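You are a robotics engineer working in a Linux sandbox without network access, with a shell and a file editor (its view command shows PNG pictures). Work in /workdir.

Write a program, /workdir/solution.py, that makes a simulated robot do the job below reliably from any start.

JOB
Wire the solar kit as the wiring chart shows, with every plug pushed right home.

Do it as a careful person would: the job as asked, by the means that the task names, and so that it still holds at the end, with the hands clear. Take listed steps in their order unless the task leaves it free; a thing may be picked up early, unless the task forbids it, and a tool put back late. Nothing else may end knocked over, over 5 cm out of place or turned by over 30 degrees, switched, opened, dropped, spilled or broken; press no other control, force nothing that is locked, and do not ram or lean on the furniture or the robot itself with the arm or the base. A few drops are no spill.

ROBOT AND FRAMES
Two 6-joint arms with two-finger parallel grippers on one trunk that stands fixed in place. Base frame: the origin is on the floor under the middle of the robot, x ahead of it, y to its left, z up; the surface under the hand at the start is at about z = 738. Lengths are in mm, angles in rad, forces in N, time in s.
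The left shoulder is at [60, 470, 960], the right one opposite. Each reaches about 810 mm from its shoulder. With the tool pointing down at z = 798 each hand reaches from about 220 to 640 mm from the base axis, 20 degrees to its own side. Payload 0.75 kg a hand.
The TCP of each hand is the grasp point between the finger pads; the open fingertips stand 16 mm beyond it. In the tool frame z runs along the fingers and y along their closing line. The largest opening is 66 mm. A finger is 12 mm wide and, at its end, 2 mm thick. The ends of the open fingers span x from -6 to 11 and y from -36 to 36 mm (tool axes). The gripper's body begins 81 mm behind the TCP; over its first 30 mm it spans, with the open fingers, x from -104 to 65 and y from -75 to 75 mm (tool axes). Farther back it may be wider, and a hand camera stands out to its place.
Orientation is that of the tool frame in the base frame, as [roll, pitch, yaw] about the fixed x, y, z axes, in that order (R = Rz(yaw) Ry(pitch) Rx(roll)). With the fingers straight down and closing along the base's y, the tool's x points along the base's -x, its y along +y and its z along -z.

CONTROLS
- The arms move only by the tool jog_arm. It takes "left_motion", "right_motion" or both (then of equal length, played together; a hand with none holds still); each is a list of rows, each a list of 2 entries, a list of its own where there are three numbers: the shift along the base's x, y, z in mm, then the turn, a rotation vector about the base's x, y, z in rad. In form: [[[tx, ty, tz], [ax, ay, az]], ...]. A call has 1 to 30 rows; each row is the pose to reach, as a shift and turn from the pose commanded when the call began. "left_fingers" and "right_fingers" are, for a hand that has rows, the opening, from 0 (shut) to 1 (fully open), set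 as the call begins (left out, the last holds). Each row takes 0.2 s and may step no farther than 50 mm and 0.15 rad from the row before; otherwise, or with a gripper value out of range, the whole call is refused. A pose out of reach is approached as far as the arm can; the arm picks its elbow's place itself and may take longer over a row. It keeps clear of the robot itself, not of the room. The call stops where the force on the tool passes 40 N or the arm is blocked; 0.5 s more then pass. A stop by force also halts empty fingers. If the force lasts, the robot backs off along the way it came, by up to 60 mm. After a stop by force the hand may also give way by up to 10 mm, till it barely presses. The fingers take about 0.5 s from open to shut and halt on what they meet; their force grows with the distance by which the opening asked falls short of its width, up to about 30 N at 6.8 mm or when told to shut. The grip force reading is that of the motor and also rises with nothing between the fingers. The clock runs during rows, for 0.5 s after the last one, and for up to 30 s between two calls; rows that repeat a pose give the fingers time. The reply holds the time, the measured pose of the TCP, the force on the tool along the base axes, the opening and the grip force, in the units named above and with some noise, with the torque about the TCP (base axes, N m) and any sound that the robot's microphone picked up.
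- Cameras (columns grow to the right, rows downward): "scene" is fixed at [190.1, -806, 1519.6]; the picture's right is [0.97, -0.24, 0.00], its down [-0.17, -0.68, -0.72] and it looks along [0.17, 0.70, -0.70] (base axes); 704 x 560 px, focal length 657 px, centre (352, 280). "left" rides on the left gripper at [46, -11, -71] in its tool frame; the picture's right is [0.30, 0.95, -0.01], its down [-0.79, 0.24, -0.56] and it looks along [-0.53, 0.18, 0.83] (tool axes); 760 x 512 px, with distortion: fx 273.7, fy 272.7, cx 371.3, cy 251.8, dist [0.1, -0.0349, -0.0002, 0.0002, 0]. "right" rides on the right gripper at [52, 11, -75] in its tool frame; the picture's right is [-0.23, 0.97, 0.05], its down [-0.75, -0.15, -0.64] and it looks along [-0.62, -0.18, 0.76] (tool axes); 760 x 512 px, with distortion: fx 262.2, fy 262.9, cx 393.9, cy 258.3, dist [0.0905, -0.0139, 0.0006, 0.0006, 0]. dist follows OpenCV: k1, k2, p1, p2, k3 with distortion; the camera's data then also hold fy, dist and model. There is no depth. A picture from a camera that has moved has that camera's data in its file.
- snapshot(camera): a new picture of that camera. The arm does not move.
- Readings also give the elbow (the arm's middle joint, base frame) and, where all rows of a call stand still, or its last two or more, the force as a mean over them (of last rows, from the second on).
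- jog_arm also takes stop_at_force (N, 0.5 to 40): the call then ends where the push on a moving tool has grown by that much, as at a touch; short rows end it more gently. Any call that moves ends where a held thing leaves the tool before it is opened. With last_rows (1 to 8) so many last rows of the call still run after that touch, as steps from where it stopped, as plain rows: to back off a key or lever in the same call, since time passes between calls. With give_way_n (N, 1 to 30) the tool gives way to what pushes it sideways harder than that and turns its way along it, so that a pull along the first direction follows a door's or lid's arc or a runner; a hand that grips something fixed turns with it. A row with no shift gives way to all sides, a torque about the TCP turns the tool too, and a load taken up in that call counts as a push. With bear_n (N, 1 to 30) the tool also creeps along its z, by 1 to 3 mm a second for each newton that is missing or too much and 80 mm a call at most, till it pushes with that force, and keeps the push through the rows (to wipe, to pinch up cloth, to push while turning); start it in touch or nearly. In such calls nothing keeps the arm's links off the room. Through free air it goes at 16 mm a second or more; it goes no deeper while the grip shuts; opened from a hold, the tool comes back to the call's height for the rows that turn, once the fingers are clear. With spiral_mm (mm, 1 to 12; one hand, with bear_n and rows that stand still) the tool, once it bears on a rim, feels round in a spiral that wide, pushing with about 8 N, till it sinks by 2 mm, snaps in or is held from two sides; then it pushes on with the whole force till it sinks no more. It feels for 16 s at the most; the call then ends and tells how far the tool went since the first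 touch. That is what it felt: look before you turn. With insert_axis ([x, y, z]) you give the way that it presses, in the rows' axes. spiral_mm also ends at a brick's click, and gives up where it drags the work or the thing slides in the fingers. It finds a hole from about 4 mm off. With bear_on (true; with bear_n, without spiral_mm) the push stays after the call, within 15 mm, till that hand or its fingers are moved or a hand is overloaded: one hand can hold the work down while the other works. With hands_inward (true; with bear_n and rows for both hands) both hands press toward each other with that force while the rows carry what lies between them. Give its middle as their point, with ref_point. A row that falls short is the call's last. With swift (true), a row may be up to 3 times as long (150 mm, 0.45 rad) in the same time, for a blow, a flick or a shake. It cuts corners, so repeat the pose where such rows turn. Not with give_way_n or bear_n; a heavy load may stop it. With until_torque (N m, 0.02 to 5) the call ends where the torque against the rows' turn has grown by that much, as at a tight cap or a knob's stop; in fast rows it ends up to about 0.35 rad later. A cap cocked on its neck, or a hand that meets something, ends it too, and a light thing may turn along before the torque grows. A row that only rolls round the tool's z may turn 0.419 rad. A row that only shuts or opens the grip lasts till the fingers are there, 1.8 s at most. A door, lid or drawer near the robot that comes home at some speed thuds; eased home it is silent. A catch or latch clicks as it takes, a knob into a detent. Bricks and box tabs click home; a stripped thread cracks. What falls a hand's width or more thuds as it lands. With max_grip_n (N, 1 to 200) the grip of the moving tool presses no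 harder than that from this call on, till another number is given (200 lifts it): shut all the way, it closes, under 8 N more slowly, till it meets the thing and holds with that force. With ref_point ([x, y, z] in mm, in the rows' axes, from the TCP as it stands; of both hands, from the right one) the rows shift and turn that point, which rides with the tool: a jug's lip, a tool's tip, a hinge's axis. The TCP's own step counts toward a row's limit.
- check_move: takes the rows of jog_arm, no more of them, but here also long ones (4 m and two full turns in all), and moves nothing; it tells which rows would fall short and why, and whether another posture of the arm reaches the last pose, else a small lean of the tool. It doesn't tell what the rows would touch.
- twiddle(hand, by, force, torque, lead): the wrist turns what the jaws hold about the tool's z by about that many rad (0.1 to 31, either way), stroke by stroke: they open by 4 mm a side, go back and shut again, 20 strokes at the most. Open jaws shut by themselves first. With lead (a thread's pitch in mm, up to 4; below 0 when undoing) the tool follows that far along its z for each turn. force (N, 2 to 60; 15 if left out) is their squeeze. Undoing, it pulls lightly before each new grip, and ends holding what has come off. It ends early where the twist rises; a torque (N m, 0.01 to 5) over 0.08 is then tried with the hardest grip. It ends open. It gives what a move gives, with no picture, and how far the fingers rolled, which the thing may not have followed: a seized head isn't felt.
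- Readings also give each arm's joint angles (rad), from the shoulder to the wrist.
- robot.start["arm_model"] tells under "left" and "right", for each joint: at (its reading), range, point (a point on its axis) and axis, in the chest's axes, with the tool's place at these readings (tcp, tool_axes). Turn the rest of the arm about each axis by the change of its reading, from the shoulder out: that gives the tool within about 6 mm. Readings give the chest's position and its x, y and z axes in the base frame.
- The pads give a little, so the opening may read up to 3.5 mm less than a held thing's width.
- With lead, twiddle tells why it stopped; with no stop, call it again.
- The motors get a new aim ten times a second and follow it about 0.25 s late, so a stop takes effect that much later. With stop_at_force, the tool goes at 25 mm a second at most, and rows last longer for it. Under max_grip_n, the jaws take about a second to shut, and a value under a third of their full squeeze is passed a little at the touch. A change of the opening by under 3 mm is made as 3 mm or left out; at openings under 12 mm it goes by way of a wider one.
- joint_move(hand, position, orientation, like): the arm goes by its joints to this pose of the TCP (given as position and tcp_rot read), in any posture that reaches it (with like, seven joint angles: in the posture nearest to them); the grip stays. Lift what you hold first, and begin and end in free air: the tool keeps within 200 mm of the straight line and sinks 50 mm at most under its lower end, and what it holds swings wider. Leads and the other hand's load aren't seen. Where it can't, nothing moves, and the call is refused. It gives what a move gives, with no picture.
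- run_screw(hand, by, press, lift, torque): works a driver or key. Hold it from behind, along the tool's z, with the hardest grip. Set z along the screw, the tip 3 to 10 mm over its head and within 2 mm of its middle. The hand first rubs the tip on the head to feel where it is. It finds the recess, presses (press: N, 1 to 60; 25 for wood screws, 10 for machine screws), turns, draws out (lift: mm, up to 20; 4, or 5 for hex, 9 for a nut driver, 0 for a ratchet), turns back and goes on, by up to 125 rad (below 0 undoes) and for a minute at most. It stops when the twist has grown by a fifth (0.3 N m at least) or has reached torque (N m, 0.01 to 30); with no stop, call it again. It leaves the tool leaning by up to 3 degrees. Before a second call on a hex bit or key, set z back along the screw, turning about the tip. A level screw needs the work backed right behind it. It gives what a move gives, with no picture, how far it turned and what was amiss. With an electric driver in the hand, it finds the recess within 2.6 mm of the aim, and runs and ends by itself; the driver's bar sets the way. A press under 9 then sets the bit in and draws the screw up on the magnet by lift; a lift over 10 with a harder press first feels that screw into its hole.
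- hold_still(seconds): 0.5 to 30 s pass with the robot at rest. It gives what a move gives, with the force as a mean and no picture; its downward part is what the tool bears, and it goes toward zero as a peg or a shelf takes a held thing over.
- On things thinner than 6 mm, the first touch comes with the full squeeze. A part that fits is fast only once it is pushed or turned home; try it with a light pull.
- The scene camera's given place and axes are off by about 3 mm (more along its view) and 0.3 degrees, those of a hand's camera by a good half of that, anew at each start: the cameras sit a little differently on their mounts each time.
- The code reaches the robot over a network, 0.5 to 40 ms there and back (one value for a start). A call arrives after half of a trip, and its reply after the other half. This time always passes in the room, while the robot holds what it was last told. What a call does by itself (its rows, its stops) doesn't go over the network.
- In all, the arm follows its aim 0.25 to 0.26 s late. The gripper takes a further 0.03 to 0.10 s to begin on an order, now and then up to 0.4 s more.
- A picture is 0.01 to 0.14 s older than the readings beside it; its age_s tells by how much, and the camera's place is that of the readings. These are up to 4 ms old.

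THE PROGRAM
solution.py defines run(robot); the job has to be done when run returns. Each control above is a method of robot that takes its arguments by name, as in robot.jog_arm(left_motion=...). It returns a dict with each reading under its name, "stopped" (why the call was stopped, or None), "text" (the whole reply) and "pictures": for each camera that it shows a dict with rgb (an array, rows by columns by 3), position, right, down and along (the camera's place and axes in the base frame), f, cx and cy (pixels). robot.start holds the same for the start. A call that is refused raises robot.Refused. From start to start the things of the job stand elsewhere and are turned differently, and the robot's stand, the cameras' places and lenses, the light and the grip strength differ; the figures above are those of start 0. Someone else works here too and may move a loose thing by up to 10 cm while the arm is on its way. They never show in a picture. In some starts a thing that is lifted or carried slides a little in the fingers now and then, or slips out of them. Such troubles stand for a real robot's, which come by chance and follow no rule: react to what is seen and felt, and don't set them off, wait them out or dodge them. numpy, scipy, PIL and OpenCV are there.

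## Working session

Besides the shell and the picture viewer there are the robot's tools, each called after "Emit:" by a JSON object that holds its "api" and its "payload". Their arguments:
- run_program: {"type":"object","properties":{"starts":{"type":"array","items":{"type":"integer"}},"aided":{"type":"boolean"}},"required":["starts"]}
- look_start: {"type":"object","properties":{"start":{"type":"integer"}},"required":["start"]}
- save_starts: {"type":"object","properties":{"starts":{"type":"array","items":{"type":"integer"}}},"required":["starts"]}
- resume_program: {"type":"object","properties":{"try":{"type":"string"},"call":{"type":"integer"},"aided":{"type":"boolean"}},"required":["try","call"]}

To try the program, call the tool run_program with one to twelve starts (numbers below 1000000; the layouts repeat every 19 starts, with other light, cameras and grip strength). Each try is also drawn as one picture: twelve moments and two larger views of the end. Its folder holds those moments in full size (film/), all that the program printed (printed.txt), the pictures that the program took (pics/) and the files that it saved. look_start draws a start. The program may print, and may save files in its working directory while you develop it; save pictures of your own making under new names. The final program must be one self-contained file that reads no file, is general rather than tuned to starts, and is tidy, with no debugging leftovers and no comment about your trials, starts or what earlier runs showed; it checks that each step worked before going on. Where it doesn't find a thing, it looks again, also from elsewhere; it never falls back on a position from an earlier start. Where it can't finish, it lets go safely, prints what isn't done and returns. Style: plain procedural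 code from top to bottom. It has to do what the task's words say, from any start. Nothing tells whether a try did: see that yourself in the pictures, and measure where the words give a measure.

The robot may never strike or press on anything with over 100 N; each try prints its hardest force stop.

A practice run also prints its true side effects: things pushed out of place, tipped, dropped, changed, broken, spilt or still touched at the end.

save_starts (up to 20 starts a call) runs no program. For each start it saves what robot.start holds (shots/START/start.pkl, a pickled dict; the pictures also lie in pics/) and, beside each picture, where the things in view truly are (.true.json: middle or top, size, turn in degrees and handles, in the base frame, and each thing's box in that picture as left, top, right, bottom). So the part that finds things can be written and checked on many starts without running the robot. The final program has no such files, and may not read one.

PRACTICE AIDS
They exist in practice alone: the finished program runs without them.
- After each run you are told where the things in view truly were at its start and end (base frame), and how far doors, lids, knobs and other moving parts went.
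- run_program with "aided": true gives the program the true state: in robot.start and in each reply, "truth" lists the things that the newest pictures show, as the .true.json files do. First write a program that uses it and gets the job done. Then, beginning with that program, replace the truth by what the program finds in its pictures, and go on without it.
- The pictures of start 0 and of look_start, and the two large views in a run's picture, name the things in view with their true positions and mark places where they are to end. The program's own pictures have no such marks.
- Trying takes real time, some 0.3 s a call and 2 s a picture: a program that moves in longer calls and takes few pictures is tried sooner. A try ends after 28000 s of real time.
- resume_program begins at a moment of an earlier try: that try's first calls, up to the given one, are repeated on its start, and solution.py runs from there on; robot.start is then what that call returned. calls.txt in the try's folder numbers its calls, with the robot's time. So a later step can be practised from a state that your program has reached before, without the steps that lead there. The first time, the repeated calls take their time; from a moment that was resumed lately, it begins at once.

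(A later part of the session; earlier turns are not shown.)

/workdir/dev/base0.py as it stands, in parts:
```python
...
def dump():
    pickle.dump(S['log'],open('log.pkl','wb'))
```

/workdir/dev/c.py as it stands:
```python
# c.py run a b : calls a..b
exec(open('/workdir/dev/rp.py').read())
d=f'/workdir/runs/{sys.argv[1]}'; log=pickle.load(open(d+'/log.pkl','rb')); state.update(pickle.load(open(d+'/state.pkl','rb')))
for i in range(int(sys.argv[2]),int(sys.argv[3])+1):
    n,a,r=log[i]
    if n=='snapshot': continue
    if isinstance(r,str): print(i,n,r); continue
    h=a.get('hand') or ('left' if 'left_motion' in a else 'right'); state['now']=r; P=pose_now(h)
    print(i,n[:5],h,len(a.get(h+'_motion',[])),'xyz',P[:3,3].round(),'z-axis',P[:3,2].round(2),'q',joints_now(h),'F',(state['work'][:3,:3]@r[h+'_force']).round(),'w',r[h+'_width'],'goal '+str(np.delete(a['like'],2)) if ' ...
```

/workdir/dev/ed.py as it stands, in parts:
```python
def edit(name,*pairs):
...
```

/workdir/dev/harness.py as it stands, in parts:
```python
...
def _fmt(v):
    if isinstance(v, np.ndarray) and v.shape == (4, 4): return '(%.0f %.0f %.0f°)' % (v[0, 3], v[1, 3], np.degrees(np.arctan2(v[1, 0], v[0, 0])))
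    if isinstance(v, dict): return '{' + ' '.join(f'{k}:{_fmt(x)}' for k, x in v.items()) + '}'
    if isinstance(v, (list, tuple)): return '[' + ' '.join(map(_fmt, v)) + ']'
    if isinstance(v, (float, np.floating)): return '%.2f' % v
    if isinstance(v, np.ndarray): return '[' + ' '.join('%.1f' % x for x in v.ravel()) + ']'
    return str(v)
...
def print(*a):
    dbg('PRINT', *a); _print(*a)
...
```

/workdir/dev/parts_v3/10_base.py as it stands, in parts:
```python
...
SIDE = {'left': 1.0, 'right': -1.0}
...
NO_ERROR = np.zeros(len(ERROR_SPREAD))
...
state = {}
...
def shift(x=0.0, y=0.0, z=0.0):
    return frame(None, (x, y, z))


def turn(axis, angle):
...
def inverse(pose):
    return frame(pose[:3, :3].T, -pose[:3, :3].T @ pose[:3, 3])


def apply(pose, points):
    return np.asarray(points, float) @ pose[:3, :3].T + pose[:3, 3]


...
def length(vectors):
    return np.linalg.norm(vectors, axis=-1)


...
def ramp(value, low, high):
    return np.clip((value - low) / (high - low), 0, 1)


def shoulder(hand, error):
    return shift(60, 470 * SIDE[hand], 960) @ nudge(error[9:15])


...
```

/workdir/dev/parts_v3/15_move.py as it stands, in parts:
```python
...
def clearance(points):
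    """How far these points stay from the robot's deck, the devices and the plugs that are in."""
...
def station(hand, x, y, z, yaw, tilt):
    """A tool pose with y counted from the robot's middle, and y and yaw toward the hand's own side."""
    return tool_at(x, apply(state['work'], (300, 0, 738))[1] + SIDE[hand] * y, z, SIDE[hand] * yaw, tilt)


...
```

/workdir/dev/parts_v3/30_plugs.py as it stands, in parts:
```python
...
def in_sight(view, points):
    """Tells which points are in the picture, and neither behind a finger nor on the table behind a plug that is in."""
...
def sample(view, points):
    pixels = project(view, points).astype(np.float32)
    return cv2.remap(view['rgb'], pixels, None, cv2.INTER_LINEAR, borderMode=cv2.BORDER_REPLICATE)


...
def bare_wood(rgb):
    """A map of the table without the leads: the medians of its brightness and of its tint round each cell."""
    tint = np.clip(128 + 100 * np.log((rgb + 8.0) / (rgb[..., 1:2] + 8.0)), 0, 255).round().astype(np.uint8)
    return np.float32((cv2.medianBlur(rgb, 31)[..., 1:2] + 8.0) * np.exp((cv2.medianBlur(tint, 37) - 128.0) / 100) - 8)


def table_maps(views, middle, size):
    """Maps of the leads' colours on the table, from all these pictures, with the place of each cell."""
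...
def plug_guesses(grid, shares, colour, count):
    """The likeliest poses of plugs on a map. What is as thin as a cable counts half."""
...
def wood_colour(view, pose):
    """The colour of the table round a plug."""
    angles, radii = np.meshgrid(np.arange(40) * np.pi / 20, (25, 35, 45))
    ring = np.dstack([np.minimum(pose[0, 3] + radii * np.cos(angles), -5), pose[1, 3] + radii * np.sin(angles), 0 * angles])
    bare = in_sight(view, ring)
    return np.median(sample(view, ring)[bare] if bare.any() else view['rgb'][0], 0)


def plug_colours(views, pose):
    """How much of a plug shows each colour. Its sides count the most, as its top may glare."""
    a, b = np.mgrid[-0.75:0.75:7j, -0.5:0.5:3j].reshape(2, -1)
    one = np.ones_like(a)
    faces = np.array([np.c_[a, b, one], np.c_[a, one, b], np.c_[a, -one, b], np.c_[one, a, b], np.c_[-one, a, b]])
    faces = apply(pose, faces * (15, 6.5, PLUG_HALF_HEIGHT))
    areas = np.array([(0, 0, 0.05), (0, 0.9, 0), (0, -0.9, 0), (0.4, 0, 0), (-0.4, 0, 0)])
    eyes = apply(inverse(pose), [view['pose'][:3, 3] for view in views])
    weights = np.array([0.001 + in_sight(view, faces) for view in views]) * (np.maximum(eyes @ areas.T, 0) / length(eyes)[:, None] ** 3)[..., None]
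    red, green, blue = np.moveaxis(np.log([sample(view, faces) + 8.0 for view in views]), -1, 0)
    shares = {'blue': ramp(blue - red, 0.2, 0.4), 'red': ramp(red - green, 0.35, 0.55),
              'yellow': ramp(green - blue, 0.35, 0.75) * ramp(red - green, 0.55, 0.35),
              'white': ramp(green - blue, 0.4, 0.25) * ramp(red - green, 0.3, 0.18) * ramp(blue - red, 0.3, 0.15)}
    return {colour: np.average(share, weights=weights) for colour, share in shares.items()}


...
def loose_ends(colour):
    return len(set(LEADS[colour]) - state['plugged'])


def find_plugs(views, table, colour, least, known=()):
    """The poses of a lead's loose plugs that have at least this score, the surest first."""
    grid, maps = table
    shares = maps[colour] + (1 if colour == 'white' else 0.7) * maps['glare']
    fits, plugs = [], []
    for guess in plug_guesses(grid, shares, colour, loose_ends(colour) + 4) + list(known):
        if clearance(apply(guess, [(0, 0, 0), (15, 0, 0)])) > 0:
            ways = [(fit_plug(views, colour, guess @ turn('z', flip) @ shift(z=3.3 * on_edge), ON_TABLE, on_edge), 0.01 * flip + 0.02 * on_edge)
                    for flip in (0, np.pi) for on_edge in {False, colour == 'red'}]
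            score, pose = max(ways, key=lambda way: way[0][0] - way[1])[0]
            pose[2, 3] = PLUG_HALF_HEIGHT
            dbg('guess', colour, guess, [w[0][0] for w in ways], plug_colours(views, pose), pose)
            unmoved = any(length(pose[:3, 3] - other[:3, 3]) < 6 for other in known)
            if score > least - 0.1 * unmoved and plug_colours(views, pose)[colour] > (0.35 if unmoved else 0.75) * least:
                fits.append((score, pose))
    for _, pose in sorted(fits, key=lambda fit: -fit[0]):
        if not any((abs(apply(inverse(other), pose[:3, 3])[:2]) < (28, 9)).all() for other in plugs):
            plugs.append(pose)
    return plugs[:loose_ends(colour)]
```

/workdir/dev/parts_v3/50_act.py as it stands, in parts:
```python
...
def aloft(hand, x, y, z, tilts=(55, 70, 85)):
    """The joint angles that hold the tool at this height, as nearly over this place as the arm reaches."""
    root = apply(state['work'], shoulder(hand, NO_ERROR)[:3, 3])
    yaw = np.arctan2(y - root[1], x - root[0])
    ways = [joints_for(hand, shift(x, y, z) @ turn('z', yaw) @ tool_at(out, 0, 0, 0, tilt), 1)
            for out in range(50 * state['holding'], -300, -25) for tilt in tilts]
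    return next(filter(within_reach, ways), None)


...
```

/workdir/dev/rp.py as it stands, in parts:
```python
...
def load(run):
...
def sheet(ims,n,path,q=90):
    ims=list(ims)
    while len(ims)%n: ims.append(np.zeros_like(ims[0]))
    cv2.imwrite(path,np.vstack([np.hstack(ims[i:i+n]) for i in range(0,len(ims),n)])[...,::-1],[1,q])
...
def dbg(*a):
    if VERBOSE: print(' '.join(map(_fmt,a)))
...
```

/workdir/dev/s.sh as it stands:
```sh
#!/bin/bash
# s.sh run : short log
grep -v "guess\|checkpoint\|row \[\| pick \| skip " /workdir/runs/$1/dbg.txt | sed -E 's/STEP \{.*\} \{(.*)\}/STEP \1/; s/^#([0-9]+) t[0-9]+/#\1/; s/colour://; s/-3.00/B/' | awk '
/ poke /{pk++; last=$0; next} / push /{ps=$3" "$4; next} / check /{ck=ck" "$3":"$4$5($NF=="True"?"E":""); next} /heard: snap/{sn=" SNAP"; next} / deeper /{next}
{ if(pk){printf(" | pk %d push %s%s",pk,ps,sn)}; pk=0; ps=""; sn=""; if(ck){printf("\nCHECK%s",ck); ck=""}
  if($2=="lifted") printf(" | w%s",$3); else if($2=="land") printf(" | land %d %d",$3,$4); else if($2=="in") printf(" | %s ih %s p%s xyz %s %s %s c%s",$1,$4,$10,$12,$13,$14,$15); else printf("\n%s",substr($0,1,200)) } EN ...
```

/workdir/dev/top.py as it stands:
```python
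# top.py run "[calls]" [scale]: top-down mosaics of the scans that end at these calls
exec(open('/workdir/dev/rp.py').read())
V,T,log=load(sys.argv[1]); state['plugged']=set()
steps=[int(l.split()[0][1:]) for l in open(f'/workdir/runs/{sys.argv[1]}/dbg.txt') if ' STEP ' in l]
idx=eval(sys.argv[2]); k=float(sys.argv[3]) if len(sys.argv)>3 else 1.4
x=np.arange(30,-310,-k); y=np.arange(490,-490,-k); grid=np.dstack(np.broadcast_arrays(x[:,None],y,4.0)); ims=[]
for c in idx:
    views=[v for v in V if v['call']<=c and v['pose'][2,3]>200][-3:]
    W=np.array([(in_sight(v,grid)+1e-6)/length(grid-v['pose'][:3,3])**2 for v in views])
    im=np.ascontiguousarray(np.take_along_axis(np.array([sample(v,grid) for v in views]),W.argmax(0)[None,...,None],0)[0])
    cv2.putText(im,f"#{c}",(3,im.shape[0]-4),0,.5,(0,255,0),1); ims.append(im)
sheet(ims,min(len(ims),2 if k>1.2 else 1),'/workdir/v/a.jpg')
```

View /workdir/v/a.jpg

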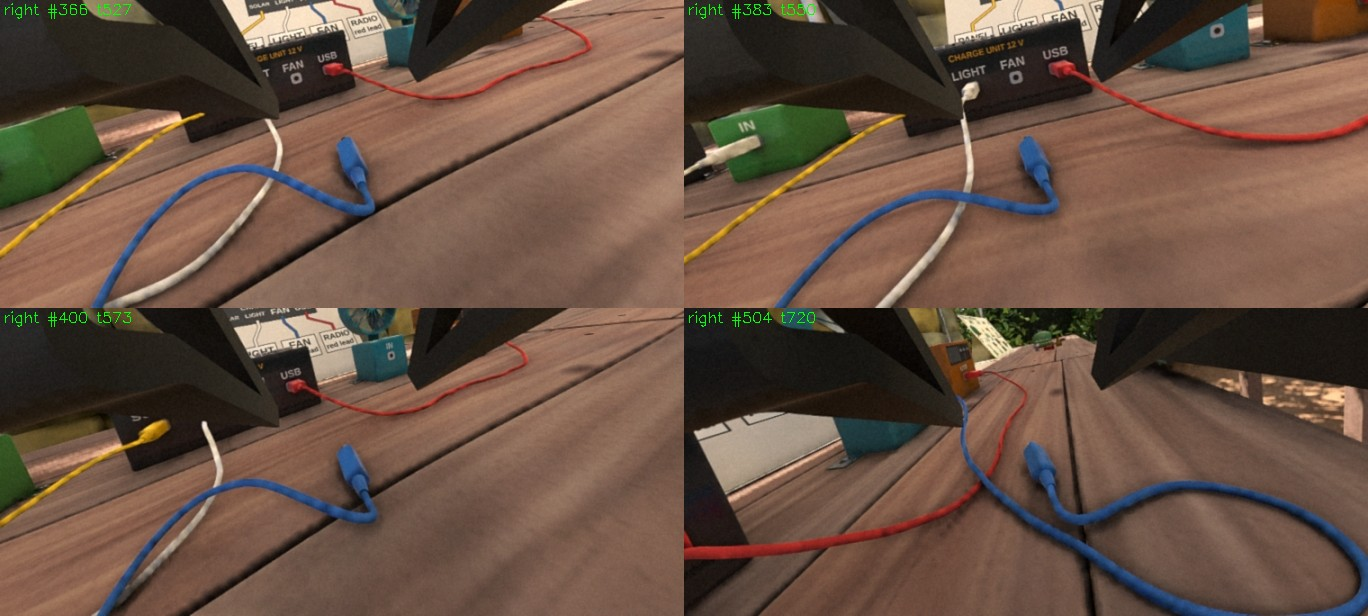

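```bash
cd /workdir && python3 dev/c.py 028_start135 305 320 | cut -c1-220; python3 - <<'E'
import pickle,numpy as np
log=pickle.load(open('/workdir/runs/028_start135/log.pkl','rb'))
for r in log[312][1]['left_motion']: print(np.round(r[0]),np.round(r[1],2))
print(log[311][2]['time'],log[312][2]['text'])
E
dev/s.sh 028_start144 | cut -c1-200 | sed -n 3,14p; dev/s.sh 028_start142 | cut -c1-200 | head -8; dev/s.sh 028_start146 | cut -c1-250 | head -20
```

```text
305 joint right 0 xyz [-215. -260.  265.] z-axis [ 0.04 -0.01 -1.  ] q [ 0.44 -0.43  2.16 -0.09  1.38  0.62] F [ 1. -0. -2.] w 65.9 
306 joint left 0 xyz [-103.  385.   80.] z-axis [ 0.6  -0.39 -0.69] q [ 0.4   0.51  1.91 -1.47 -0.32  1.2 ] F [-1. -0. -0.] w 65.9 
308 jog_a left 4 xyz [-83. 366.  36.] z-axis [ 0.58 -0.4  -0.71] q [ 0.43  0.67  1.78 -1.4  -0.31  1.14] F [-2.  0.  2.] w 27.0 
309 jog_a left 3 xyz [-81. 367.  19.] z-axis [ 0.58 -0.4  -0.71] q [ 0.43  0.72  1.77 -1.31 -0.32  1.04] F [-1.  0.  2.] w 27.0 
310 jog_a left 2 xyz [-81. 367.  19.] z-axis [ 0.58 -0.41 -0.7 ] q [ 0.42  0.72  1.77 -1.31 -0.33  1.04] F [-1. -0.  1.] w 12.0 
311 jog_a left 4 xyz [-107.  382.   72.] z-axis [ 0.58 -0.41 -0.7 ] q [ 0.4   0.53  1.91 -1.49 -0.34  1.21] F [ 1. -0. -1.] w 12.0 
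312 jog_a left 14 xyz [-80. 360. 167.] z-axis [ 0.72 -0.16 -0.68] q [ 0.57  0.38  1.79 -0.52  0.16  0.49] F [ 2. -2. -6.] w 12.0 
313 jog_a left 10 xyz [-99. 385.  93.] z-axis [ 0.62 -0.41 -0.67] q [ 0.39  0.5   1.9  -1.48 -0.34  1.2 ] F [ 0. -0.  0.] w 12.0 
314 jog_a left 12 xyz [-231.  230.   89.] z-axis [ 0.67  0.29 -0.69] q [ 1.19  0.59  1.74 -1.08  0.94  2.15] F [-1.  2.  1.] w 12.0 
315 jog_a left 5 xyz [-204.  239.   32.] z-axis [ 0.67  0.29 -0.68] q [ 1.13  0.74  1.68 -1.18  0.86  2.24] F [-2.  2.  4.] w 12.0 
316 jog_a left 2 xyz [-204.  239.   30.] z-axis [ 0.67  0.29 -0.68] q [ 1.13  0.75  1.68 -1.18  0.85  2.24] F [-1.  2.  1.] w 25.8 
317 jog_a left 4 xyz [-227.  230.   96.] z-axis [ 0.68  0.31 -0.66] q [ 1.2   0.59  1.72 -1.1   0.97  2.15] F [ 1. -2. -2.] w 25.8 
318 joint left 0 xyz [-231.  230.  132.] z-axis [-0.02  0.01 -1.  ] q [ 0.89  0.56  1.37 -0.02  1.22  0.08] F [-0. -1. -1.] w 25.8 
319 jog_a left 2 xyz [-231.  230.  133.] z-axis [-0.02  0.01 -1.  ] q [ 0.89  0.56  1.36 -0.02  1.22  0.08] F [-1.  0. -0.] w 65.9 
320 joint left 0 xyz [-101.  164.  145.] z-axis [ 0.47 -0.   -0.89] q [ 0.95  0.83  0.92 -0.38  1.03  0.9 ] F [-3.  3. -1.] w 65.9 
[ 3. -4. -0.] [-0.   -0.02  0.  ]
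[ 9. -5.  8.] [-0.02 -0.05  0.02]
[19. -7. 21.] [-0.03 -0.11  0.04]
[28. -7. 35.] [-0.03 -0.16  0.08]
[36. -7. 49.] [-0.03 -0.2   0.11]
[42. -8. 65.] [-0.03 -0.23  0.15]
[ 44. -13.  95.] [-0.03 -0.25  0.19]
[ 39. -23. 133.] [-0.04 -0.25  0.24]
[ 31. -30. 171.] [-0.05 -0.25  0.29]
[ 20. -37. 199.] [-0.07 -0.23  0.31]
[ 10. -44. 210.] [-0.09 -0.2   0.3 ]
[  1. -51. 218.] [-0.1  -0.18  0.28]
[ -6. -57. 223.] [-0.11 -0.16  0.25]
[-10. -60. 226.] [-0.12 -0.15  0.24]
445.2 time: 448.0
left_position: [542.6, 179.8, 917.1]
left_tcp_rot: [3.042, 0.841, 2.543]
left_force: [1.9, -2.3, -6.0]
left_torque: [-0.06, -0.1, 0.02]
left_width: 12.0
left_grasp_force: 28.8
left_joint angles: [0.569, 0.375, 0.0, 1.787, -0.52, 0.157, 0.494]
left_elbow: [198.9, 381.0, 1217.0]
right_position: [277.5, -387.6, 1011.7]
right_tcp_rot: [-3.092, 0.078, 2.976]
right_force: [0.3, 0.8, 0.6]
right_torque: [-0.05, 0.0, 0.0]
right_width: 65.9
right_grasp_force: 0.0
right_joint angles: [0.436, -0.433, 0.0, 2.161, -0.086, 1.379, 0.618]
right_elbow: [-5.0, -500.0, 1257.0]
left joints allow a turn about the tool's z of: [3.665, -2.618]
chest position: [0.1, 0.0, 960.0]
chest axes: [[1.0, 0.0, -0.0002], [0.0, 1.0, 0.0001], [0.0002, -0.0001, 1.0]]
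stops so far: 1
stopped in row 12 (left hand): the arm was blocked; the commanded pose is now the measured one
#108 STEP yellow plug:(-181 251 -13°) grip:[left 45 B 0] | w12.90 | #118 ih [0.80 p-5.3 xyz -0.4 0.3 0.4] c0.99 | pk 2 push 13 [7.8 SNAP
#142 STEP white plug:(-96 -167 -19°) grip:[right 45 B 0] spot:(-140 40 0°) | w12.90 | land -140 -300
#184 STEP 
#184 PRINT Trying again: no white plug to take
CHECK 0:0.86[0.7 2:0.89[-1.9 1:0.39[3.7E 3:0.40[4.4E 7:0.27[-3.3E 5:0.29[4.2E 6:0.24[4.9E 4:0.25[4.6E
#207 STEP white plug:(-140 -308 -33°) grip:[right 40 B 0] spot:(-180 -20 0°) | w12.90 | land -180 -360
#249 STEP 
#249 PRINT Trying again: no white plug to take
CHECK 0:0.86[0.5 2:0.87[-1.3 1:0.39[3.3E 3:0.39[4.7E 7:0.26[-3.0E 5:0.29[4.4E 6:0.22[2.8E 4:0.25[4.8E
#283 STEP white plug:(-179 -14 31°) grip:[left 40 B -0.40] | w13.20 | land -160 60 | #300 ih [0.64 p-0.6 xyz 0.1 -0.0 0.8] c1.00 | pk 2 push 17 [8.4 SNAP
#319 STEP white plug:(-160 69 -17°) grip:[left 45 B 0] | w12.90 | #329 ih [0.60 p0.6 xyz 0.2 0.3 0.5] c0.97 | pk 2 push 17 [8.9 SNAP
#348 STEP red plug:(-105 -185 20°) grip:[right 45 B 0.40] | w18.20 | land -200 -160 | #365 ih [0.66 p3.1 xyz 1.8 0.2 1.4] c1.00 | pk 2 push 13 [8.9 SNAP

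#83 STEP 
#83 PRINT Trying again: no yellow plug to take
CHECK 0:0.21[1.9E 2:0.24[4.4E 1:0.27[3.2E 3:0.35[3.4E 7:0.37[-1.8E 5:0.25[3.6E 6:0.22[-2.7E 4:0.23[4.6E
#117 STEP 
#117 TOW {yellow plug:(-286 16 120°) others:[] grip:[right -15 -55.00 3.14] spot:(-155 90 120°)} | w3.80
#140 STEP yellow plug:(-49 115 68°) grip:[left 45 B -0.40] | w13.40 | land -160 180 | #157 ih [0.68 p-1.1 xyz 1.0 0.2 -0.0] c1.00 | pk 2 push 13 [8.3 SNAP
#176 STEP yellow plug:(-190 146 -60°) grip:[left 40 B -0.40] | w13.10 | #186 ih [0.72 p2.1 xyz 2.1 0.2 -0.6] c0.92 | pk 2 push 17 [8.9 SNAP

#65 STEP yellow plug:(-145 238 78°) grip:[left 40 B -0.40] | w13.10
#73 TEXT [heard: thud] | land -120 300 | #81 ih [0.72 p-0.7 xyz 2.3 0.4 0.5] c0.98 | pk 3 push 17 [9.2 SNAP
#103 STEP yellow plug:(-116 316 -33°) grip:[left 40 B 0] | w13.10 | #113 ih [0.75 p-0.4 xyz 1.0 0.7 0.1] c1.00
#125 STEP yellow plug:(-120 44 -57°) grip:[right 45 B 0] | w13.10 | #135 ih [0.65 p4.8 xyz -2.4 -0.4 1.8] c1.00 | pk 2 push 13 [7.8 SNAP
#153 STEP white plug:(-79 -183 20°) grip:[right -15 -23.00 0] spot:(-120 40 -23°) | w6.10
#176 STEP white plug:(-113 38 50°) grip:[right 45 B 0] spot:(-100 220 23°)
#179 PRINT Trying again: the plug is not there
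CHECK 0:0.87[-0.4 2:0.82[-0.4 1:0.32[2.7E 3:0.33[3.1E 7:0.37[11.7E 5:0.29[2.8E 6:0.30[-3.6E 4:0.21[2.9E
#202 STEP white plug:(-93 -295 -70°) grip:[right 45 B 0] spot:(-140 -60 -57°) | w13.10 | land -160 -360
#226 STEP white plug:(-134 -60 -22°) grip:[right 40 B -0.40] spot:(-120 40 -23°) | w12.10
#243 STEP white plug:(-120 42 10°) grip:[left 40 B -0.40]
#245 TOW {white plug:(-89 52 15°) others:[(-243 -339 -51°)] grip:[right 0 -55.00 0] spot:(-140 -20 -57°)} | w7.00
#262 STEP white plug:(-147 14 -9°) grip:[left 30 B -0.40] spot:(-120 40 -23°) | w12.10
#279 STEP white plug:(-244 -340 -53°) grip:[right 20 B 3.14] spot:(-120 0 -23°) | w13.10
#287 TEXT [heard: thud] | land -140 -160
#308 STEP white plug:(-108 -5 -111°) grip:[left 45 B 0.40] | w12.10 | land -140 -80 | #325 ih [0.51 p9.4 xyz -1.2 0.5 3.3] c1.00 | pk 2 push 13 [9.1 SNAP
#343 STEP white plug:(-143 -57 -65°) grip:[right 45 B 0] | w13.10 | #353 ih [0.39 p0.9 xyz -0.3 -0.8 0.7] c0.95 | pk 2 push 28 [12.2 SNAP
#377 STEP red plug:(-129 -5 -125°) grip:[right 35 B 0.40] | w18.20 | land -140 -100 | #394 ih [0.59 p1.1 xyz 0.2 -0.2 0.6] c1.00 | pk 2 push 13 [8.8 SNAP
#412 STEP red plug:(-158 -80 70°) grip:[right 45 B 0] | w18.00 | #422 ih [0.63 p0.2 xyz 0.4 -0.4 0.2] c1.00 | pk 2 push 17 [9.6 SNAP
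```

```bash
cd /workdir && grep guess runs/028_start144/dbg.txt | awk '{n=substr($1,2)+0; if(n>=160&&n<=207) print}' | cut -c1-170 | awk 'NR<=36'; echo; grep guess runs/028_start142/dbg.txt | awk '{n=substr($1,2)+0; if(n<=72) print}' | cut -c1-170; python3 dev/top.py 028_start144 "[166,231]" 1.45; cp v/a.jpg v/b.jpg; python3 dev/top.py 028_start142 "[66,141]" 1.45; python3 -c "
import cv2,numpy as np
cv2.imwrite('v/a.jpg',np.vstack([cv2.imread('v/b.jpg'),cv2.imread('v/a.jpg')]))"
```

```text
#166 t235 guess white (-138 -310 -36°) [0.87 0.82] {blue:0.00 red:0.00 yellow:0.00 white:0.47} (-139 -310 -33°)
#166 t235 guess white (-135 39 12°) [0.90 0.79] {blue:0.00 red:0.05 yellow:0.00 white:0.35} (-138 37 11°)
#166 t235 guess white (-162 30 -156°) [0.63 0.67] {blue:0.00 red:0.13 yellow:0.00 white:0.27} (-147 36 13°)
#166 t235 guess white (-159 -291 132°) [0.65 0.58] {blue:0.00 red:0.08 yellow:0.00 white:0.28} (-152 -299 132°)
#166 t235 guess white (-122 30 -24°) [0.48 0.46] {blue:0.00 red:0.17 yellow:0.00 white:0.33} (-127 37 -10°)
#166 t235 guess white (-117 -312 0°) [0.43 0.42] {blue:0.00 red:0.09 yellow:0.00 white:0.34} (-126 -314 -10°)
#172 t242 guess white (-138 38 12°) [0.90 0.78] {blue:0.00 red:0.02 yellow:0.00 white:0.37} (-140 37 9°)
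#172 t242 guess white (-138 -310 -36°) [0.87 0.81] {blue:0.00 red:0.00 yellow:0.00 white:0.44} (-141 -309 -34°)
#172 t242 guess white (-4 200 96°) [0.40 0.35] {blue:0.00 red:0.00 yellow:0.00 white:0.60} (-4 200 97°)
#172 t242 guess white (-6 135 -96°) [0.40 0.38] {blue:0.00 red:0.00 yellow:0.00 white:0.62} (-7 134 -102°)
#172 t242 guess white (-159 -291 132°) [0.67 0.67] {blue:0.00 red:0.11 yellow:0.00 white:0.29} (-151 -300 132°)
#172 t242 guess white (-165 28 -156°) [0.63 0.53] {blue:0.00 red:0.19 yellow:0.00 white:0.22} (-154 33 -159°)
#178 t250 guess white (-138 38 12°) [0.90 0.79] {blue:0.00 red:0.02 yellow:0.00 white:0.36} (-140 37 9°)
#178 t250 guess white (-138 -310 -36°) [0.87 0.80] {blue:0.00 red:0.01 yellow:0.00 white:0.43} (-141 -309 -34°)
#178 t250 guess white (-4 200 96°) [0.40 0.35] {blue:0.00 red:0.00 yellow:0.00 white:0.60} (-4 200 97°)
#178 t250 guess white (-6 135 -96°) [0.40 0.38] {blue:0.00 red:0.00 yellow:0.00 white:0.61} (-7 134 -102°)
#178 t250 guess white (-159 -291 132°) [0.65 0.57] {blue:0.00 red:0.09 yellow:0.00 white:0.29} (-151 -300 132°)
#178 t250 guess white (-165 28 -156°) [0.64 0.71] {blue:0.00 red:0.11 yellow:0.00 white:0.36} (-146 36 13°)
#184 t258 guess white (-138 38 12°) [0.90 0.79] {blue:0.00 red:0.02 yellow:0.00 white:0.39} (-140 37 9°)
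#184 t258 guess white (-140 -310 -36°) [0.86 0.79] {blue:0.00 red:0.01 yellow:0.00 white:0.44} (-141 -309 -34°)
#184 t258 guess white (-4 200 96°) [0.40 0.35] {blue:0.00 red:0.00 yellow:0.00 white:0.60} (-4 200 97°)
#184 t258 guess white (-6 135 -96°) [0.40 0.38] {blue:0.00 red:0.00 yellow:0.00 white:0.61} (-7 134 -102°)
#184 t258 guess white (-160 -291 132°) [0.66 0.63] {blue:0.00 red:0.08 yellow:0.00 white:0.33} (-149 -302 134°)
#184 t258 guess white (-165 28 -156°) [0.62 0.55] {blue:0.00 red:0.20 yellow:0.00 white:0.25} (-153 34 -158°)
#201 t281 guess white (-138 38 12°) [0.91 0.83] {blue:0.00 red:0.02 yellow:0.00 white:0.38} (-140 37 10°)
#201 t281 guess white (-138 -310 -36°) [0.89 0.81] {blue:0.00 red:0.00 yellow:0.00 white:0.44} (-140 -308 -33°)
#201 t281 guess white (-159 -291 132°) [0.63 0.59] {blue:0.00 red:0.09 yellow:0.00 white:0.29} (-152 -299 131°)
#201 t281 guess white (-165 28 -156°) [0.64 0.74] {blue:0.00 red:0.08 yellow:0.00 white:0.40} (-146 36 13°)
#201 t281 guess white (-120 30 -24°) [0.45 0.44] {blue:0.00 red:0.14 yellow:0.00 white:0.31} (-127 37 -12°)
#201 t281 guess white (-117 -312 0°) [0.42 0.36] {blue:0.00 red:0.10 yellow:0.00 white:0.31} (-125 -314 -12°)
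#207 t288 guess white (-138 38 12°) [0.90 0.81] {blue:0.00 red:0.02 yellow:0.00 white:0.39} (-140 37 10°)
#207 t288 guess white (-138 -310 -36°) [0.88 0.81] {blue:0.00 red:0.01 yellow:0.00 white:0.49} (-140 -308 -33°)
#207 t288 guess white (-6 200 96°) [0.40 0.35] {blue:0.00 red:0.01 yellow:0.00 white:0.59} (-4 201 96°)
#207 t288 guess white (-6 134 -96°) [0.39 0.34] {blue:0.00 red:0.00 yellow:0.00 white:0.48} (-11 133 -79°)
#207 t288 guess white (-159 -291 132°) [0.69 0.66] {blue:0.00 red:0.08 yellow:0.00 white:0.33} (-149 -302 132°)
#207 t288 guess white (-165 28 -156°) [0.64 0.74] {blue:0.00 red:0.08 yellow:0.00 white:0.38} (-146 36 13°)

#65 t88 guess yellow (-56 -117 84°) [0.52 0.47] {blue:0.00 red:0.00 yellow:0.97 white:0.00} (-53 -119 82°)
#65 t88 guess yellow (-112 375 84°) [0.48 0.47] {blue:0.00 red:0.00 yellow:0.07 white:0.40} (-112 377 95°)
#65 t88 guess yellow (-54 -158 -84°) [0.47 0.46] {blue:0.00 red:0.00 yellow:0.96 white:0.00} (-52 -159 -86°)
#65 t88 guess yellow (-70 363 -12°) [0.53 0.47] {blue:0.00 red:0.00 yellow:0.65 white:0.01} (-66 366 -26°)
#65 t88 guess yellow (-46 -316 0°) [0.62 0.56] {blue:0.00 red:0.00 yellow:0.00 white:1.00} (-52 -317 -6°)
#65 t88 guess yellow (-111 346 -84°) [0.38 0.40] {blue:0.00 red:0.00 yellow:0.16 white:0.42} (-112 352 -102°)
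#71 t95 guess yellow (-56 -116 84°) [0.48 0.46] {blue:0.00 red:0.00 yellow:0.98 white:0.00} (-53 -119 85°)
#71 t95 guess yellow (-111 375 84°) [0.47 0.48] {blue:0.00 red:0.00 yellow:0.08 white:0.39} (-111 375 93°)
#71 t95 guess yellow (-57 -144 -96°) [0.37 0.38] {blue:0.00 red:0.00 yellow:0.97 white:0.00} (-53 -143 -85°)
#71 t95 guess yellow (-54 -172 -84°) [0.45 0.44] {blue:0.00 red:0.00 yellow:0.97 white:0.00} (-52 -163 -86°)
#71 t95 guess yellow (-21 -390 -24°) [0.80 0.73] {blue:0.00 red:0.00 yellow:0.00 white:1.00} (-24 -388 -18°)
#71 t95 guess yellow (-111 346 -84°) [0.36 0.37] {blue:0.00 red:0.00 yellow:0.17 white:0.36} (-112 352 -102°)
```

View /workdir/v/a.jpg

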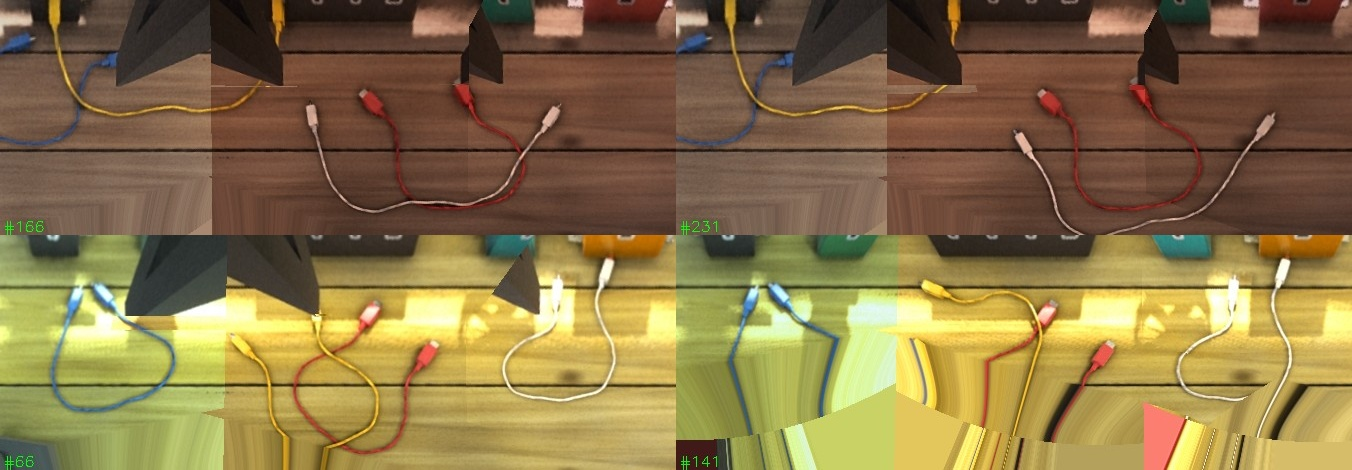

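```bash
cd /workdir && cat dev/reg.py; cat dev/rp.py; nproc; ls runs | tr '\n' ' '
```

```text
# reg.py GLOB : does the first scan and the close look find the plug that was later lifted?
exec(open('/workdir/dev/rp.py').read())
import re
if len(sys.argv)>2: exec(open(sys.argv[2]).read())
n=bad=0
for d in sorted(glob.glob('/workdir/runs/'+sys.argv[1])):
    run=os.path.basename(d); V,T,log=load(run); pts=pickle.load(open(d+'/points.pkl','rb')); pend=[]
    for l in open(d+'/dbg.txt'):
        w=l.split(); 
        if len(w)<3 or w[0][0]!='#': continue
        c=int(w[0][1:])
        if w[2]=='checkpoint': cp=c
        if w[2]=='check': cp2=c
        if w[2]=='STEP':
            pend.append((cp,c)); m=re.search(r'colour:(\w+)',l); colour=m and m.group(1)
        if w[2]=='pick': P=[float(x) for x in re.search(r'\((\S+) (\S+) (\S+)°',l).groups()]; pc=c
        if w[2]=='lifted':
            if float(w[3])>5:
                state['plugged']=pts[cp]['plugged']
                sets=[[v for v in V if a<v['call']<=b and v['pose'][2,3]>250][:3] for a,b in pend]+[[v for v in V if v['call']==pc]]
                for vs in sets:
                    close=len(vs)==1
                    table=table_maps(vs,P[:2],(130,130)) if close else table_maps(vs,(-155,0),(350,1140))
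                    F=find_plugs(vs,table,colour,.6 if close else .65); n+=1
                    ok=[length(f[:2,3]-P[:2])<10 and np.cos(np.arctan2(f[1,0],f[0,0])-np.radians(P[2]))>.9 for f in F]
                    if not any(ok): bad+=1; print(run,vs[-1]['call'],'close' if close else 'far',colour,P,_fmt(F),flush=True)
            pend=[]
print(bad,'of',n)
import glob,pickle,os,json,sys
for _f in sorted(glob.glob('/workdir/dev/parts/*.py')): exec(compile(open(_f).read(),_f,'exec'))
np.set_printoptions(precision=2,suppress=True,linewidth=200)
time.sleep=lambda s:None
class _Fake:
    def snapshot(s,camera): return s.reply
def load(run):
    d=glob.glob(f'/workdir/runs/{run}')[0]
    log=pickle.load(open(d+'/log.pkl','rb')); state.clear(); state.update(pickle.load(open(d+'/state.pkl','rb')))
    pics=[p for p in sorted(glob.glob(d+'/pics/*.png'),key=lambda p:int(os.path.basename(p).split('_')[0])) if not os.path.basename(p).startswith('000')]
    state['robot']=_Fake(); V=[]; k=0; T={}
    for i,(n,a,r) in enumerate(log):
        if isinstance(r,str): continue
        if n=='snapshot':
            c=a['camera']; p=pics[k]; k+=1
            if c=='scene': continue
            r['pictures'][c]['rgb']=cv2.imread(p)[...,::-1]
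            state['robot'].reply=r; v=look(c); v['call']=i; v['truth']=r.get('truth'); v['time']=state['now']['time']; V.append(v)
            for t in r.get('truth') or []: T[(t['name'],tuple(t['centre']))]=t
        elif 'left_position' in r: state['now']=r
    return V,[T[k] for k in sorted(T)],log
def sheet(ims,n,path,q=90):
    ims=list(ims)
    while len(ims)%n: ims.append(np.zeros_like(ims[0]))
    cv2.imwrite(path,np.vstack([np.hstack(ims[i:i+n]) for i in range(0,len(ims),n)])[...,::-1],[1,q])
SURVEYS=sorted([os.path.basename(p) for p in glob.glob('/workdir/runs/00[89]_*')],key=lambda s:int(s.split('start')[1]))
def zoom(v,centre,half=50,k=6,lines=(),flip=True):
    c=np.round(project(v,centre)).astype(int)
    M=np.array([[k,0,-(c[0]-half)*k],[0,k,-(c[1]-half)*k]],float)
    im=cv2.warpAffine(v['rgb'],M,(2*half*k,2*half*k),flags=cv2.INTER_CUBIC)
    for pts,col in lines:
        p=(project(v,pts)-(c-half))*k
        cv2.polylines(im,[np.round(p*16).astype(np.int32)],False,col,1,cv2.LINE_AA,4)
    return np.ascontiguousarray(im[::-1,::-1]) if flip else im
def plug_lines(P,w=13,col=(255,0,255)):
    L=[]; a=np.linspace(0,2*np.pi,25)
    for x in (-15,15): L.append([[x,sy*w/2,sz*6] for sy,sz in [(1,1),(1,-1),(-1,-1),(-1,1),(1,1)]])
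    for sy,sz in [(1,1),(1,-1),(-1,-1),(-1,1)]: L.append([[x,sy*w/2,sz*6] for x in (-15,15)])
    for x,r in ((25,2.75),(-25,3.25)): L.append(np.c_[a*0+x,r*np.cos(a),r*np.sin(a)])
    return [(apply(P,l),col) for l in L]
def ring_lines(s,col=(0,255,0)):
    a=np.linspace(0,2*np.pi,25); return [(s+np.c_[a*0,r*np.cos(a),r*np.sin(a)],col) for r in (3.25,7.25)]
_h=open('/workdir/dev/harness.py').read(); exec(_h[_h.index('def _fmt'):_h.index('def dbg')])
VERBOSE=False
def dbg(*a):
    if VERBOSE: print(' '.join(map(_fmt,a)))
def keep(*a): pass
2
003_start0 004_start0 005_start0 005_start2 005_start9 006_start0 006_start2 007_start0 007_start2 008_start0 008_start10 008_start13 008_start18 008_start2 008_start7 009_start1 009_start11 009_start12 009_start14 009_start16 009_start17 009_start3 009_start4 009_start5 009_start6 009_start8 009_start9 010_start0 011_start0 012_start0 013_start0 014_start0 015_start0 017_start0 018_start0 019_start0 019_start1 020_start1 021_start0 021_start1 021_start2 022_start0 022_start4 022_start9 023_start100 023_start101 023_start102 023_start103 023_start105 023_start106 023_start110 023_start98 024_start101 025_start105 026_start120 026_start124 026_start126 026_start127 026_start128 026_start130 026_start131 026_start132 027_start126 028_start133 028_start134 028_start135 028_start137 028_start142 028_start143 028_start144 028_start145 028_start146 028_start147 
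```

```bash
cd /workdir && cat > dev/t39.py <<'E'
# tints of plugs against wood and finger tints per camera
exec(open('/workdir/dev/rp.py').read())
import re
out=[]
for d in sorted(glob.glob('/workdir/runs/02[2368]_*')):
    run=os.path.basename(d)
    try: V,T,log=load(run)
    except Exception as e: print(run,e); continue
    state['plugged']=set()
    g=np.dstack(np.broadcast_arrays(np.arange(-250,-30,6.)[:,None],np.arange(-500,500,6.),0.))
    tint=lambda c:(lambda l:np.stack([l[...,0]-l[...,1],l[...,1]-l[...,2]],-1))(np.log(c+8.))
    wood={h:np.median(tint(np.vstack([sample(v,g)[in_sight(v,g)] for v in V if v['hand']==h and v['call']<62])),0) for h in SIDE}
    for l in open(d+'/dbg.txt'):
        w=l.split()
        if len(w)<3 or w[0][0]!='#': continue
        c=int(w[0][1:])
        if w[2]=='checkpoint': cp=c
        if w[2]=='STEP': m=re.search(r'colour:(\w+)',l); colour=m and m.group(1)
        if w[2]=='pick': P=[float(x) for x in re.search(r'\((\S+) (\S+) (\S+)°',l).groups()]; pc=c
        if w[2]=='lifted' and float(w[3])>11 and colour:
            pose=shift(P[0],P[1],5.7)@turn('z',np.radians(P[2]))
            for v in V:
                if cp<v['call']<=pc and in_sight(v,pose[None,:3,3])[0] and length(v['pose'][:3,3]-pose[:3,3])<420:
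                    eye=apply(inverse(pose),v['pose'][:3,3]); a,b=np.mgrid[-0.75:0.75:7j,-0.5:0.5:3j].reshape(2,-1)
                    top=np.median(sample(v,apply(pose,np.c_[a*15,b*6.5,a*0+5.7])[None])[0],0)
                    lw=wood_colour(v,pose)
                    out.append(dict(run=run,call=v['call'],hand=v['hand'],colour=colour,top=tint(top),lum=top,wood=wood[v['hand']],local=tint(lw),llum=lw,pc=plug_colours([v],pose)))
pickle.dump(out,open('/workdir/dev/tints.pkl','wb'))
E
time python3 dev/t39.py; python3 - <<'E'
import pickle,numpy as np,cv2
o=pickle.load(open('/workdir/dev/tints.pkl','rb')); print(len(o))
col={'yellow':(0,200,230),'white':(120,120,120),'red':(0,0,255),'blue':(255,0,0)}
ims=[]
W=np.median([r['wood'] for r in o],0); print('wood',W,np.std([r['wood'] for r in o],0))
for name,f in (('raw',lambda r:r['top']),('wood',lambda r:r['top']-(r['wood']-W)),('local',lambda r:r['top']-(r['local']-W))):
    im=np.full((450,450,3),255,np.uint8)
    P=lambda t:(int(180+t[0]*160),int(300-t[1]*160))
    for k in np.arange(-1,2.1,.25):
        cv2.line(im,P((k,-2)),P((k,2)),(220,)*3 if k else (0,0,0)); cv2.line(im,P((-2,k)),P((2,k)),(220,)*3 if k else (0,0,0))
    for r in o: cv2.circle(im,P(f(r)),2,col[r['colour']],-1)
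    ims.append(im)
    print(name,{c:np.std([f(r) for r in o if r['colour']==c],0).round(2) for c in col})
cv2.imwrite('/workdir/v/a.png',np.hstack(ims))
E
```

```text
756
wood [0.21881766 0.27541198] [0.09255345 0.14092031]
raw {'yellow': array([0.08, 0.32]), 'white': array([0.06, 0.06]), 'red': array([0.15, 0.18]), 'blue': array([0.12, 0.08])}
wood {'yellow': array([0.08, 0.36]), 'white': array([0.06, 0.13]), 'red': array([0.14, 0.16]), 'blue': array([0.13, 0.13])}
local {'yellow': array([0.09, 0.34]), 'white': array([0.07, 0.14]), 'red': array([0.15, 0.17]), 'blue': array([0.13, 0.13])}
real	0m59.269s
user	0m54.225s
sys	0m2.497s
```

View /workdir/v/a.png

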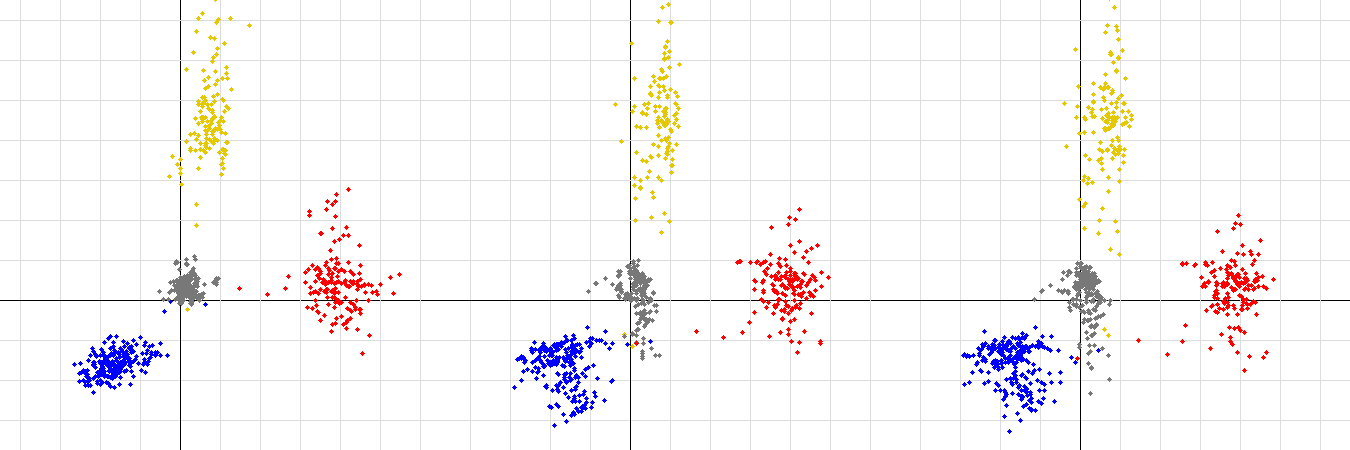

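```bash
cd /workdir && cat > dev/t40.py <<'E'
exec(open('/workdir/dev/rp.py').read())
V,T,log=load(sys.argv[1]); state['plugged']=set(); c=int(sys.argv[2]); colour=sys.argv[3]
views=[v for v in V if v['call']<=c and v['pose'][2,3]>200][-3:]
grid,maps=table_maps(views,(-170,0),(380,1140))
ims=[np.uint8(sample(v,grid)*(0.3+0.7*in_sight(v,grid)[...,None])) for v in views]+[np.uint8(np.clip(bare_wood(sample(views[0],grid)),0,255))]+[np.dstack([np.uint8(255*maps[k])]*3) for k in (colour,'glare')]
sheet([i[::-1,::-1] for i in ims],2,'/workdir/v/a.jpg')
VERBOSE=True
print(_fmt(find_plugs(views,(grid,maps),colour,.7)))
E
python3 dev/t40.py 028_start142 65 yellow
```

```text
guess yellow (-56 -117 84°) [0.52 0.47] {blue:0.00 red:0.00 yellow:0.97 white:0.00} (-53 -119 82°)
guess yellow (-112 375 84°) [0.48 0.47] {blue:0.00 red:0.00 yellow:0.07 white:0.40} (-112 377 95°)
guess yellow (-54 -158 -84°) [0.47 0.46] {blue:0.00 red:0.00 yellow:0.96 white:0.00} (-52 -159 -86°)
guess yellow (-70 363 -12°) [0.53 0.47] {blue:0.00 red:0.00 yellow:0.65 white:0.01} (-66 366 -26°)
guess yellow (-46 -316 0°) [0.62 0.56] {blue:0.00 red:0.00 yellow:0.00 white:1.00} (-52 -317 -6°)
guess yellow (-111 346 -84°) [0.38 0.40] {blue:0.00 red:0.00 yellow:0.16 white:0.42} (-112 352 -102°)
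[]
```

View /workdir/v/a.jpg

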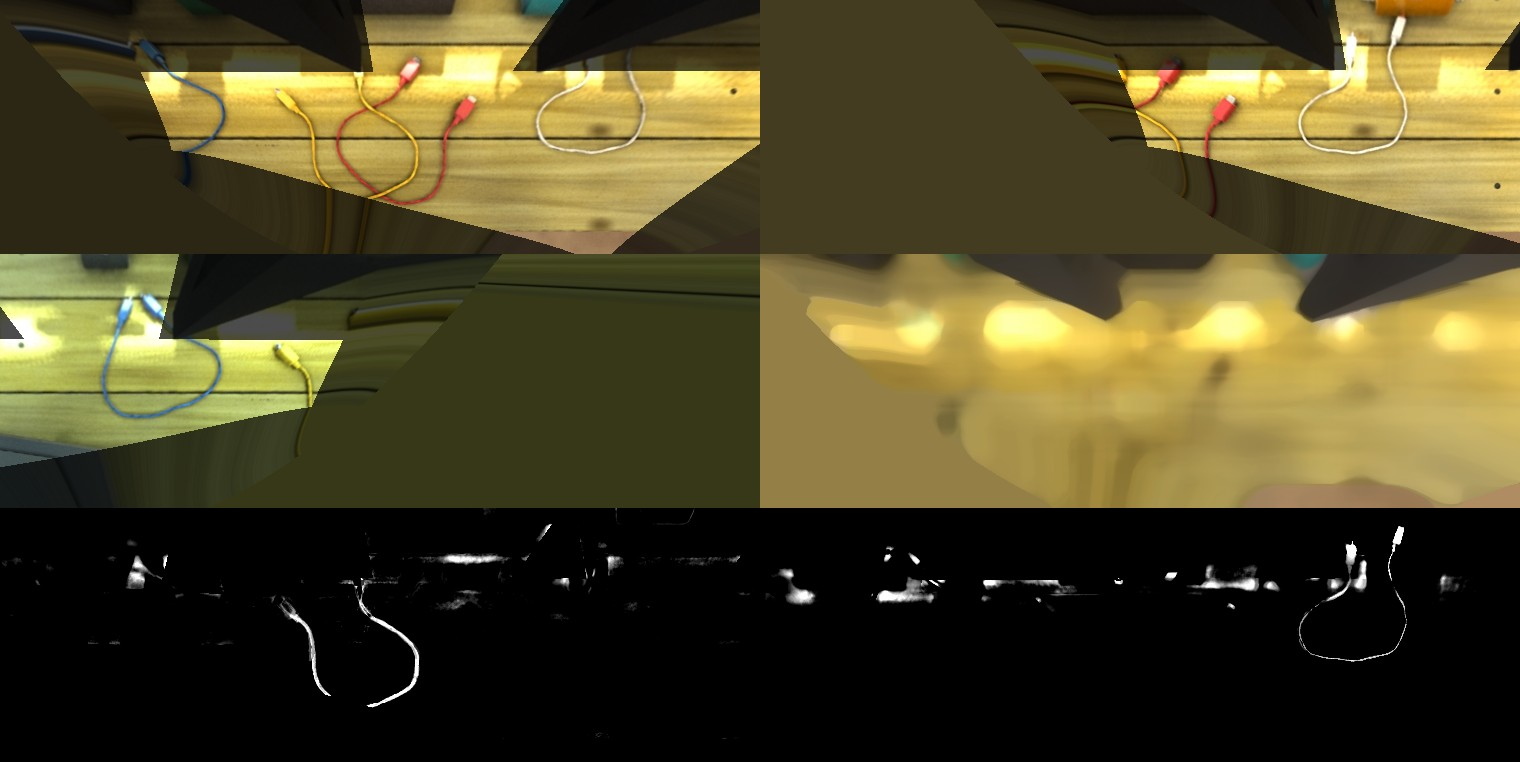

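```bash
cd /workdir && cat dev/ed.py && python3 - <<'E'
exec(open('/workdir/dev/ed.py').read())
edit('30',
("""    for guess in plug_guesses(grid, shares, colour, loose_ends(colour) + 4) + list(known):
        if clearance(apply(guess, [(0, 0, 0), (15, 0, 0)])) > 0:
""","""    for number, guess in enumerate(list(known) + plug_guesses(grid, shares, colour, 16)):
        if (number < 6 or not fits) and clearance(apply(guess, [(0, 0, 0), (15, 0, 0)])) > 0:
"""),
("'red': ramp(red - green, 0.35, 0.55)","'red': ramp(red - green, 0.38, 0.58)"),
("ramp(red - green, 0.3, 0.18)","ramp(red - green, 0.42, 0.28)"),
)
edit('50',
("""    root = apply(state['work'], shoulder(hand, NO_ERROR)[:3, 3])
""","""    y = SIDE[hand] * max(SIDE[hand] * y, SIDE[hand] * station(hand, x, -130, z, 0, 0)[1, 3])
    root = apply(state['work'], shoulder(hand, NO_ERROR)[:3, 3])
"""),
('''at this height, as nearly over this place as the arm reaches."""''','''at this height, as nearly over this place as its reach and the other hand allow."""'''),
)
E
python3 dev/t40.py 028_start142 65 yellow
```

```text
def edit(name,*pairs):
    import glob
    p=glob.glob('/workdir/dev/parts/'+name+'*')[0]; s=open(p).read()
    for a,b in pairs:
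        if isinstance(a,tuple):
            i=s.index(a[0]); j=s.index(a[1],i) if a[1] else len(s); s=s[:i]+b+s[j:]
        else:
            assert a in s,a; s=s.replace(a,b)
    open(p,'w').write(s)
guess yellow (-56 -117 84°) [0.52 0.47] {blue:0.00 red:0.00 yellow:0.97 white:0.00} (-53 -119 82°)
guess yellow (-112 375 84°) [0.48 0.47] {blue:0.00 red:0.00 yellow:0.07 white:0.40} (-112 377 95°)
guess yellow (-54 -158 -84°) [0.47 0.46] {blue:0.00 red:0.00 yellow:0.96 white:0.00} (-52 -159 -86°)
guess yellow (-70 363 -12°) [0.53 0.47] {blue:0.00 red:0.00 yellow:0.65 white:0.01} (-66 366 -26°)
guess yellow (-46 -316 0°) [0.62 0.56] {blue:0.00 red:0.00 yellow:0.00 white:1.00} (-52 -317 -6°)
guess yellow (-111 346 -84°) [0.38 0.40] {blue:0.00 red:0.00 yellow:0.16 white:0.42} (-112 352 -102°)
guess yellow (-20 -390 -24°) [0.81 0.76] {blue:0.00 red:0.00 yellow:0.00 white:0.99} (-25 -388 -18°)
guess yellow (-112 504 -84°) [0.32 0.29] {blue:0.00 red:0.00 yellow:0.13 white:0.21} (-115 504 -66°)
guess yellow (-93 -162 -84°) [0.49 0.43] {blue:0.00 red:0.00 yellow:0.13 white:0.46} (-96 -158 -84°)
guess yellow (-92 -332 168°) [0.53 0.48] {blue:0.00 red:0.00 yellow:0.19 white:0.46} (-84 -334 174°)
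guess yellow (-64 -344 -24°) [0.39 0.37] {blue:0.00 red:0.00 yellow:0.29 white:0.55} (-65 -335 -30°)
guess yellow (-136 132 48°) [0.63 0.56] {blue:0.00 red:0.00 yellow:0.98 white:0.00} (-133 135 45°)
guess yellow (-92 -278 84°) [0.33 0.31] {blue:0.00 red:0.00 yellow:0.72 white:0.13} (-90 -275 73°)
guess yellow (-54 -88 84°) [0.41 0.35] {blue:0.00 red:0.00 yellow:0.98 white:0.00} (-54 -93 82°)
guess yellow (-96 -190 -96°) [0.37 0.34] {blue:0.00 red:0.00 yellow:0.77 white:0.08} (-99 -190 -84°)
guess yellow (-93 -111 84°) [0.44 0.41] {blue:0.00 red:0.00 yellow:0.20 white:0.36} (-94 -111 81°)
[]
```

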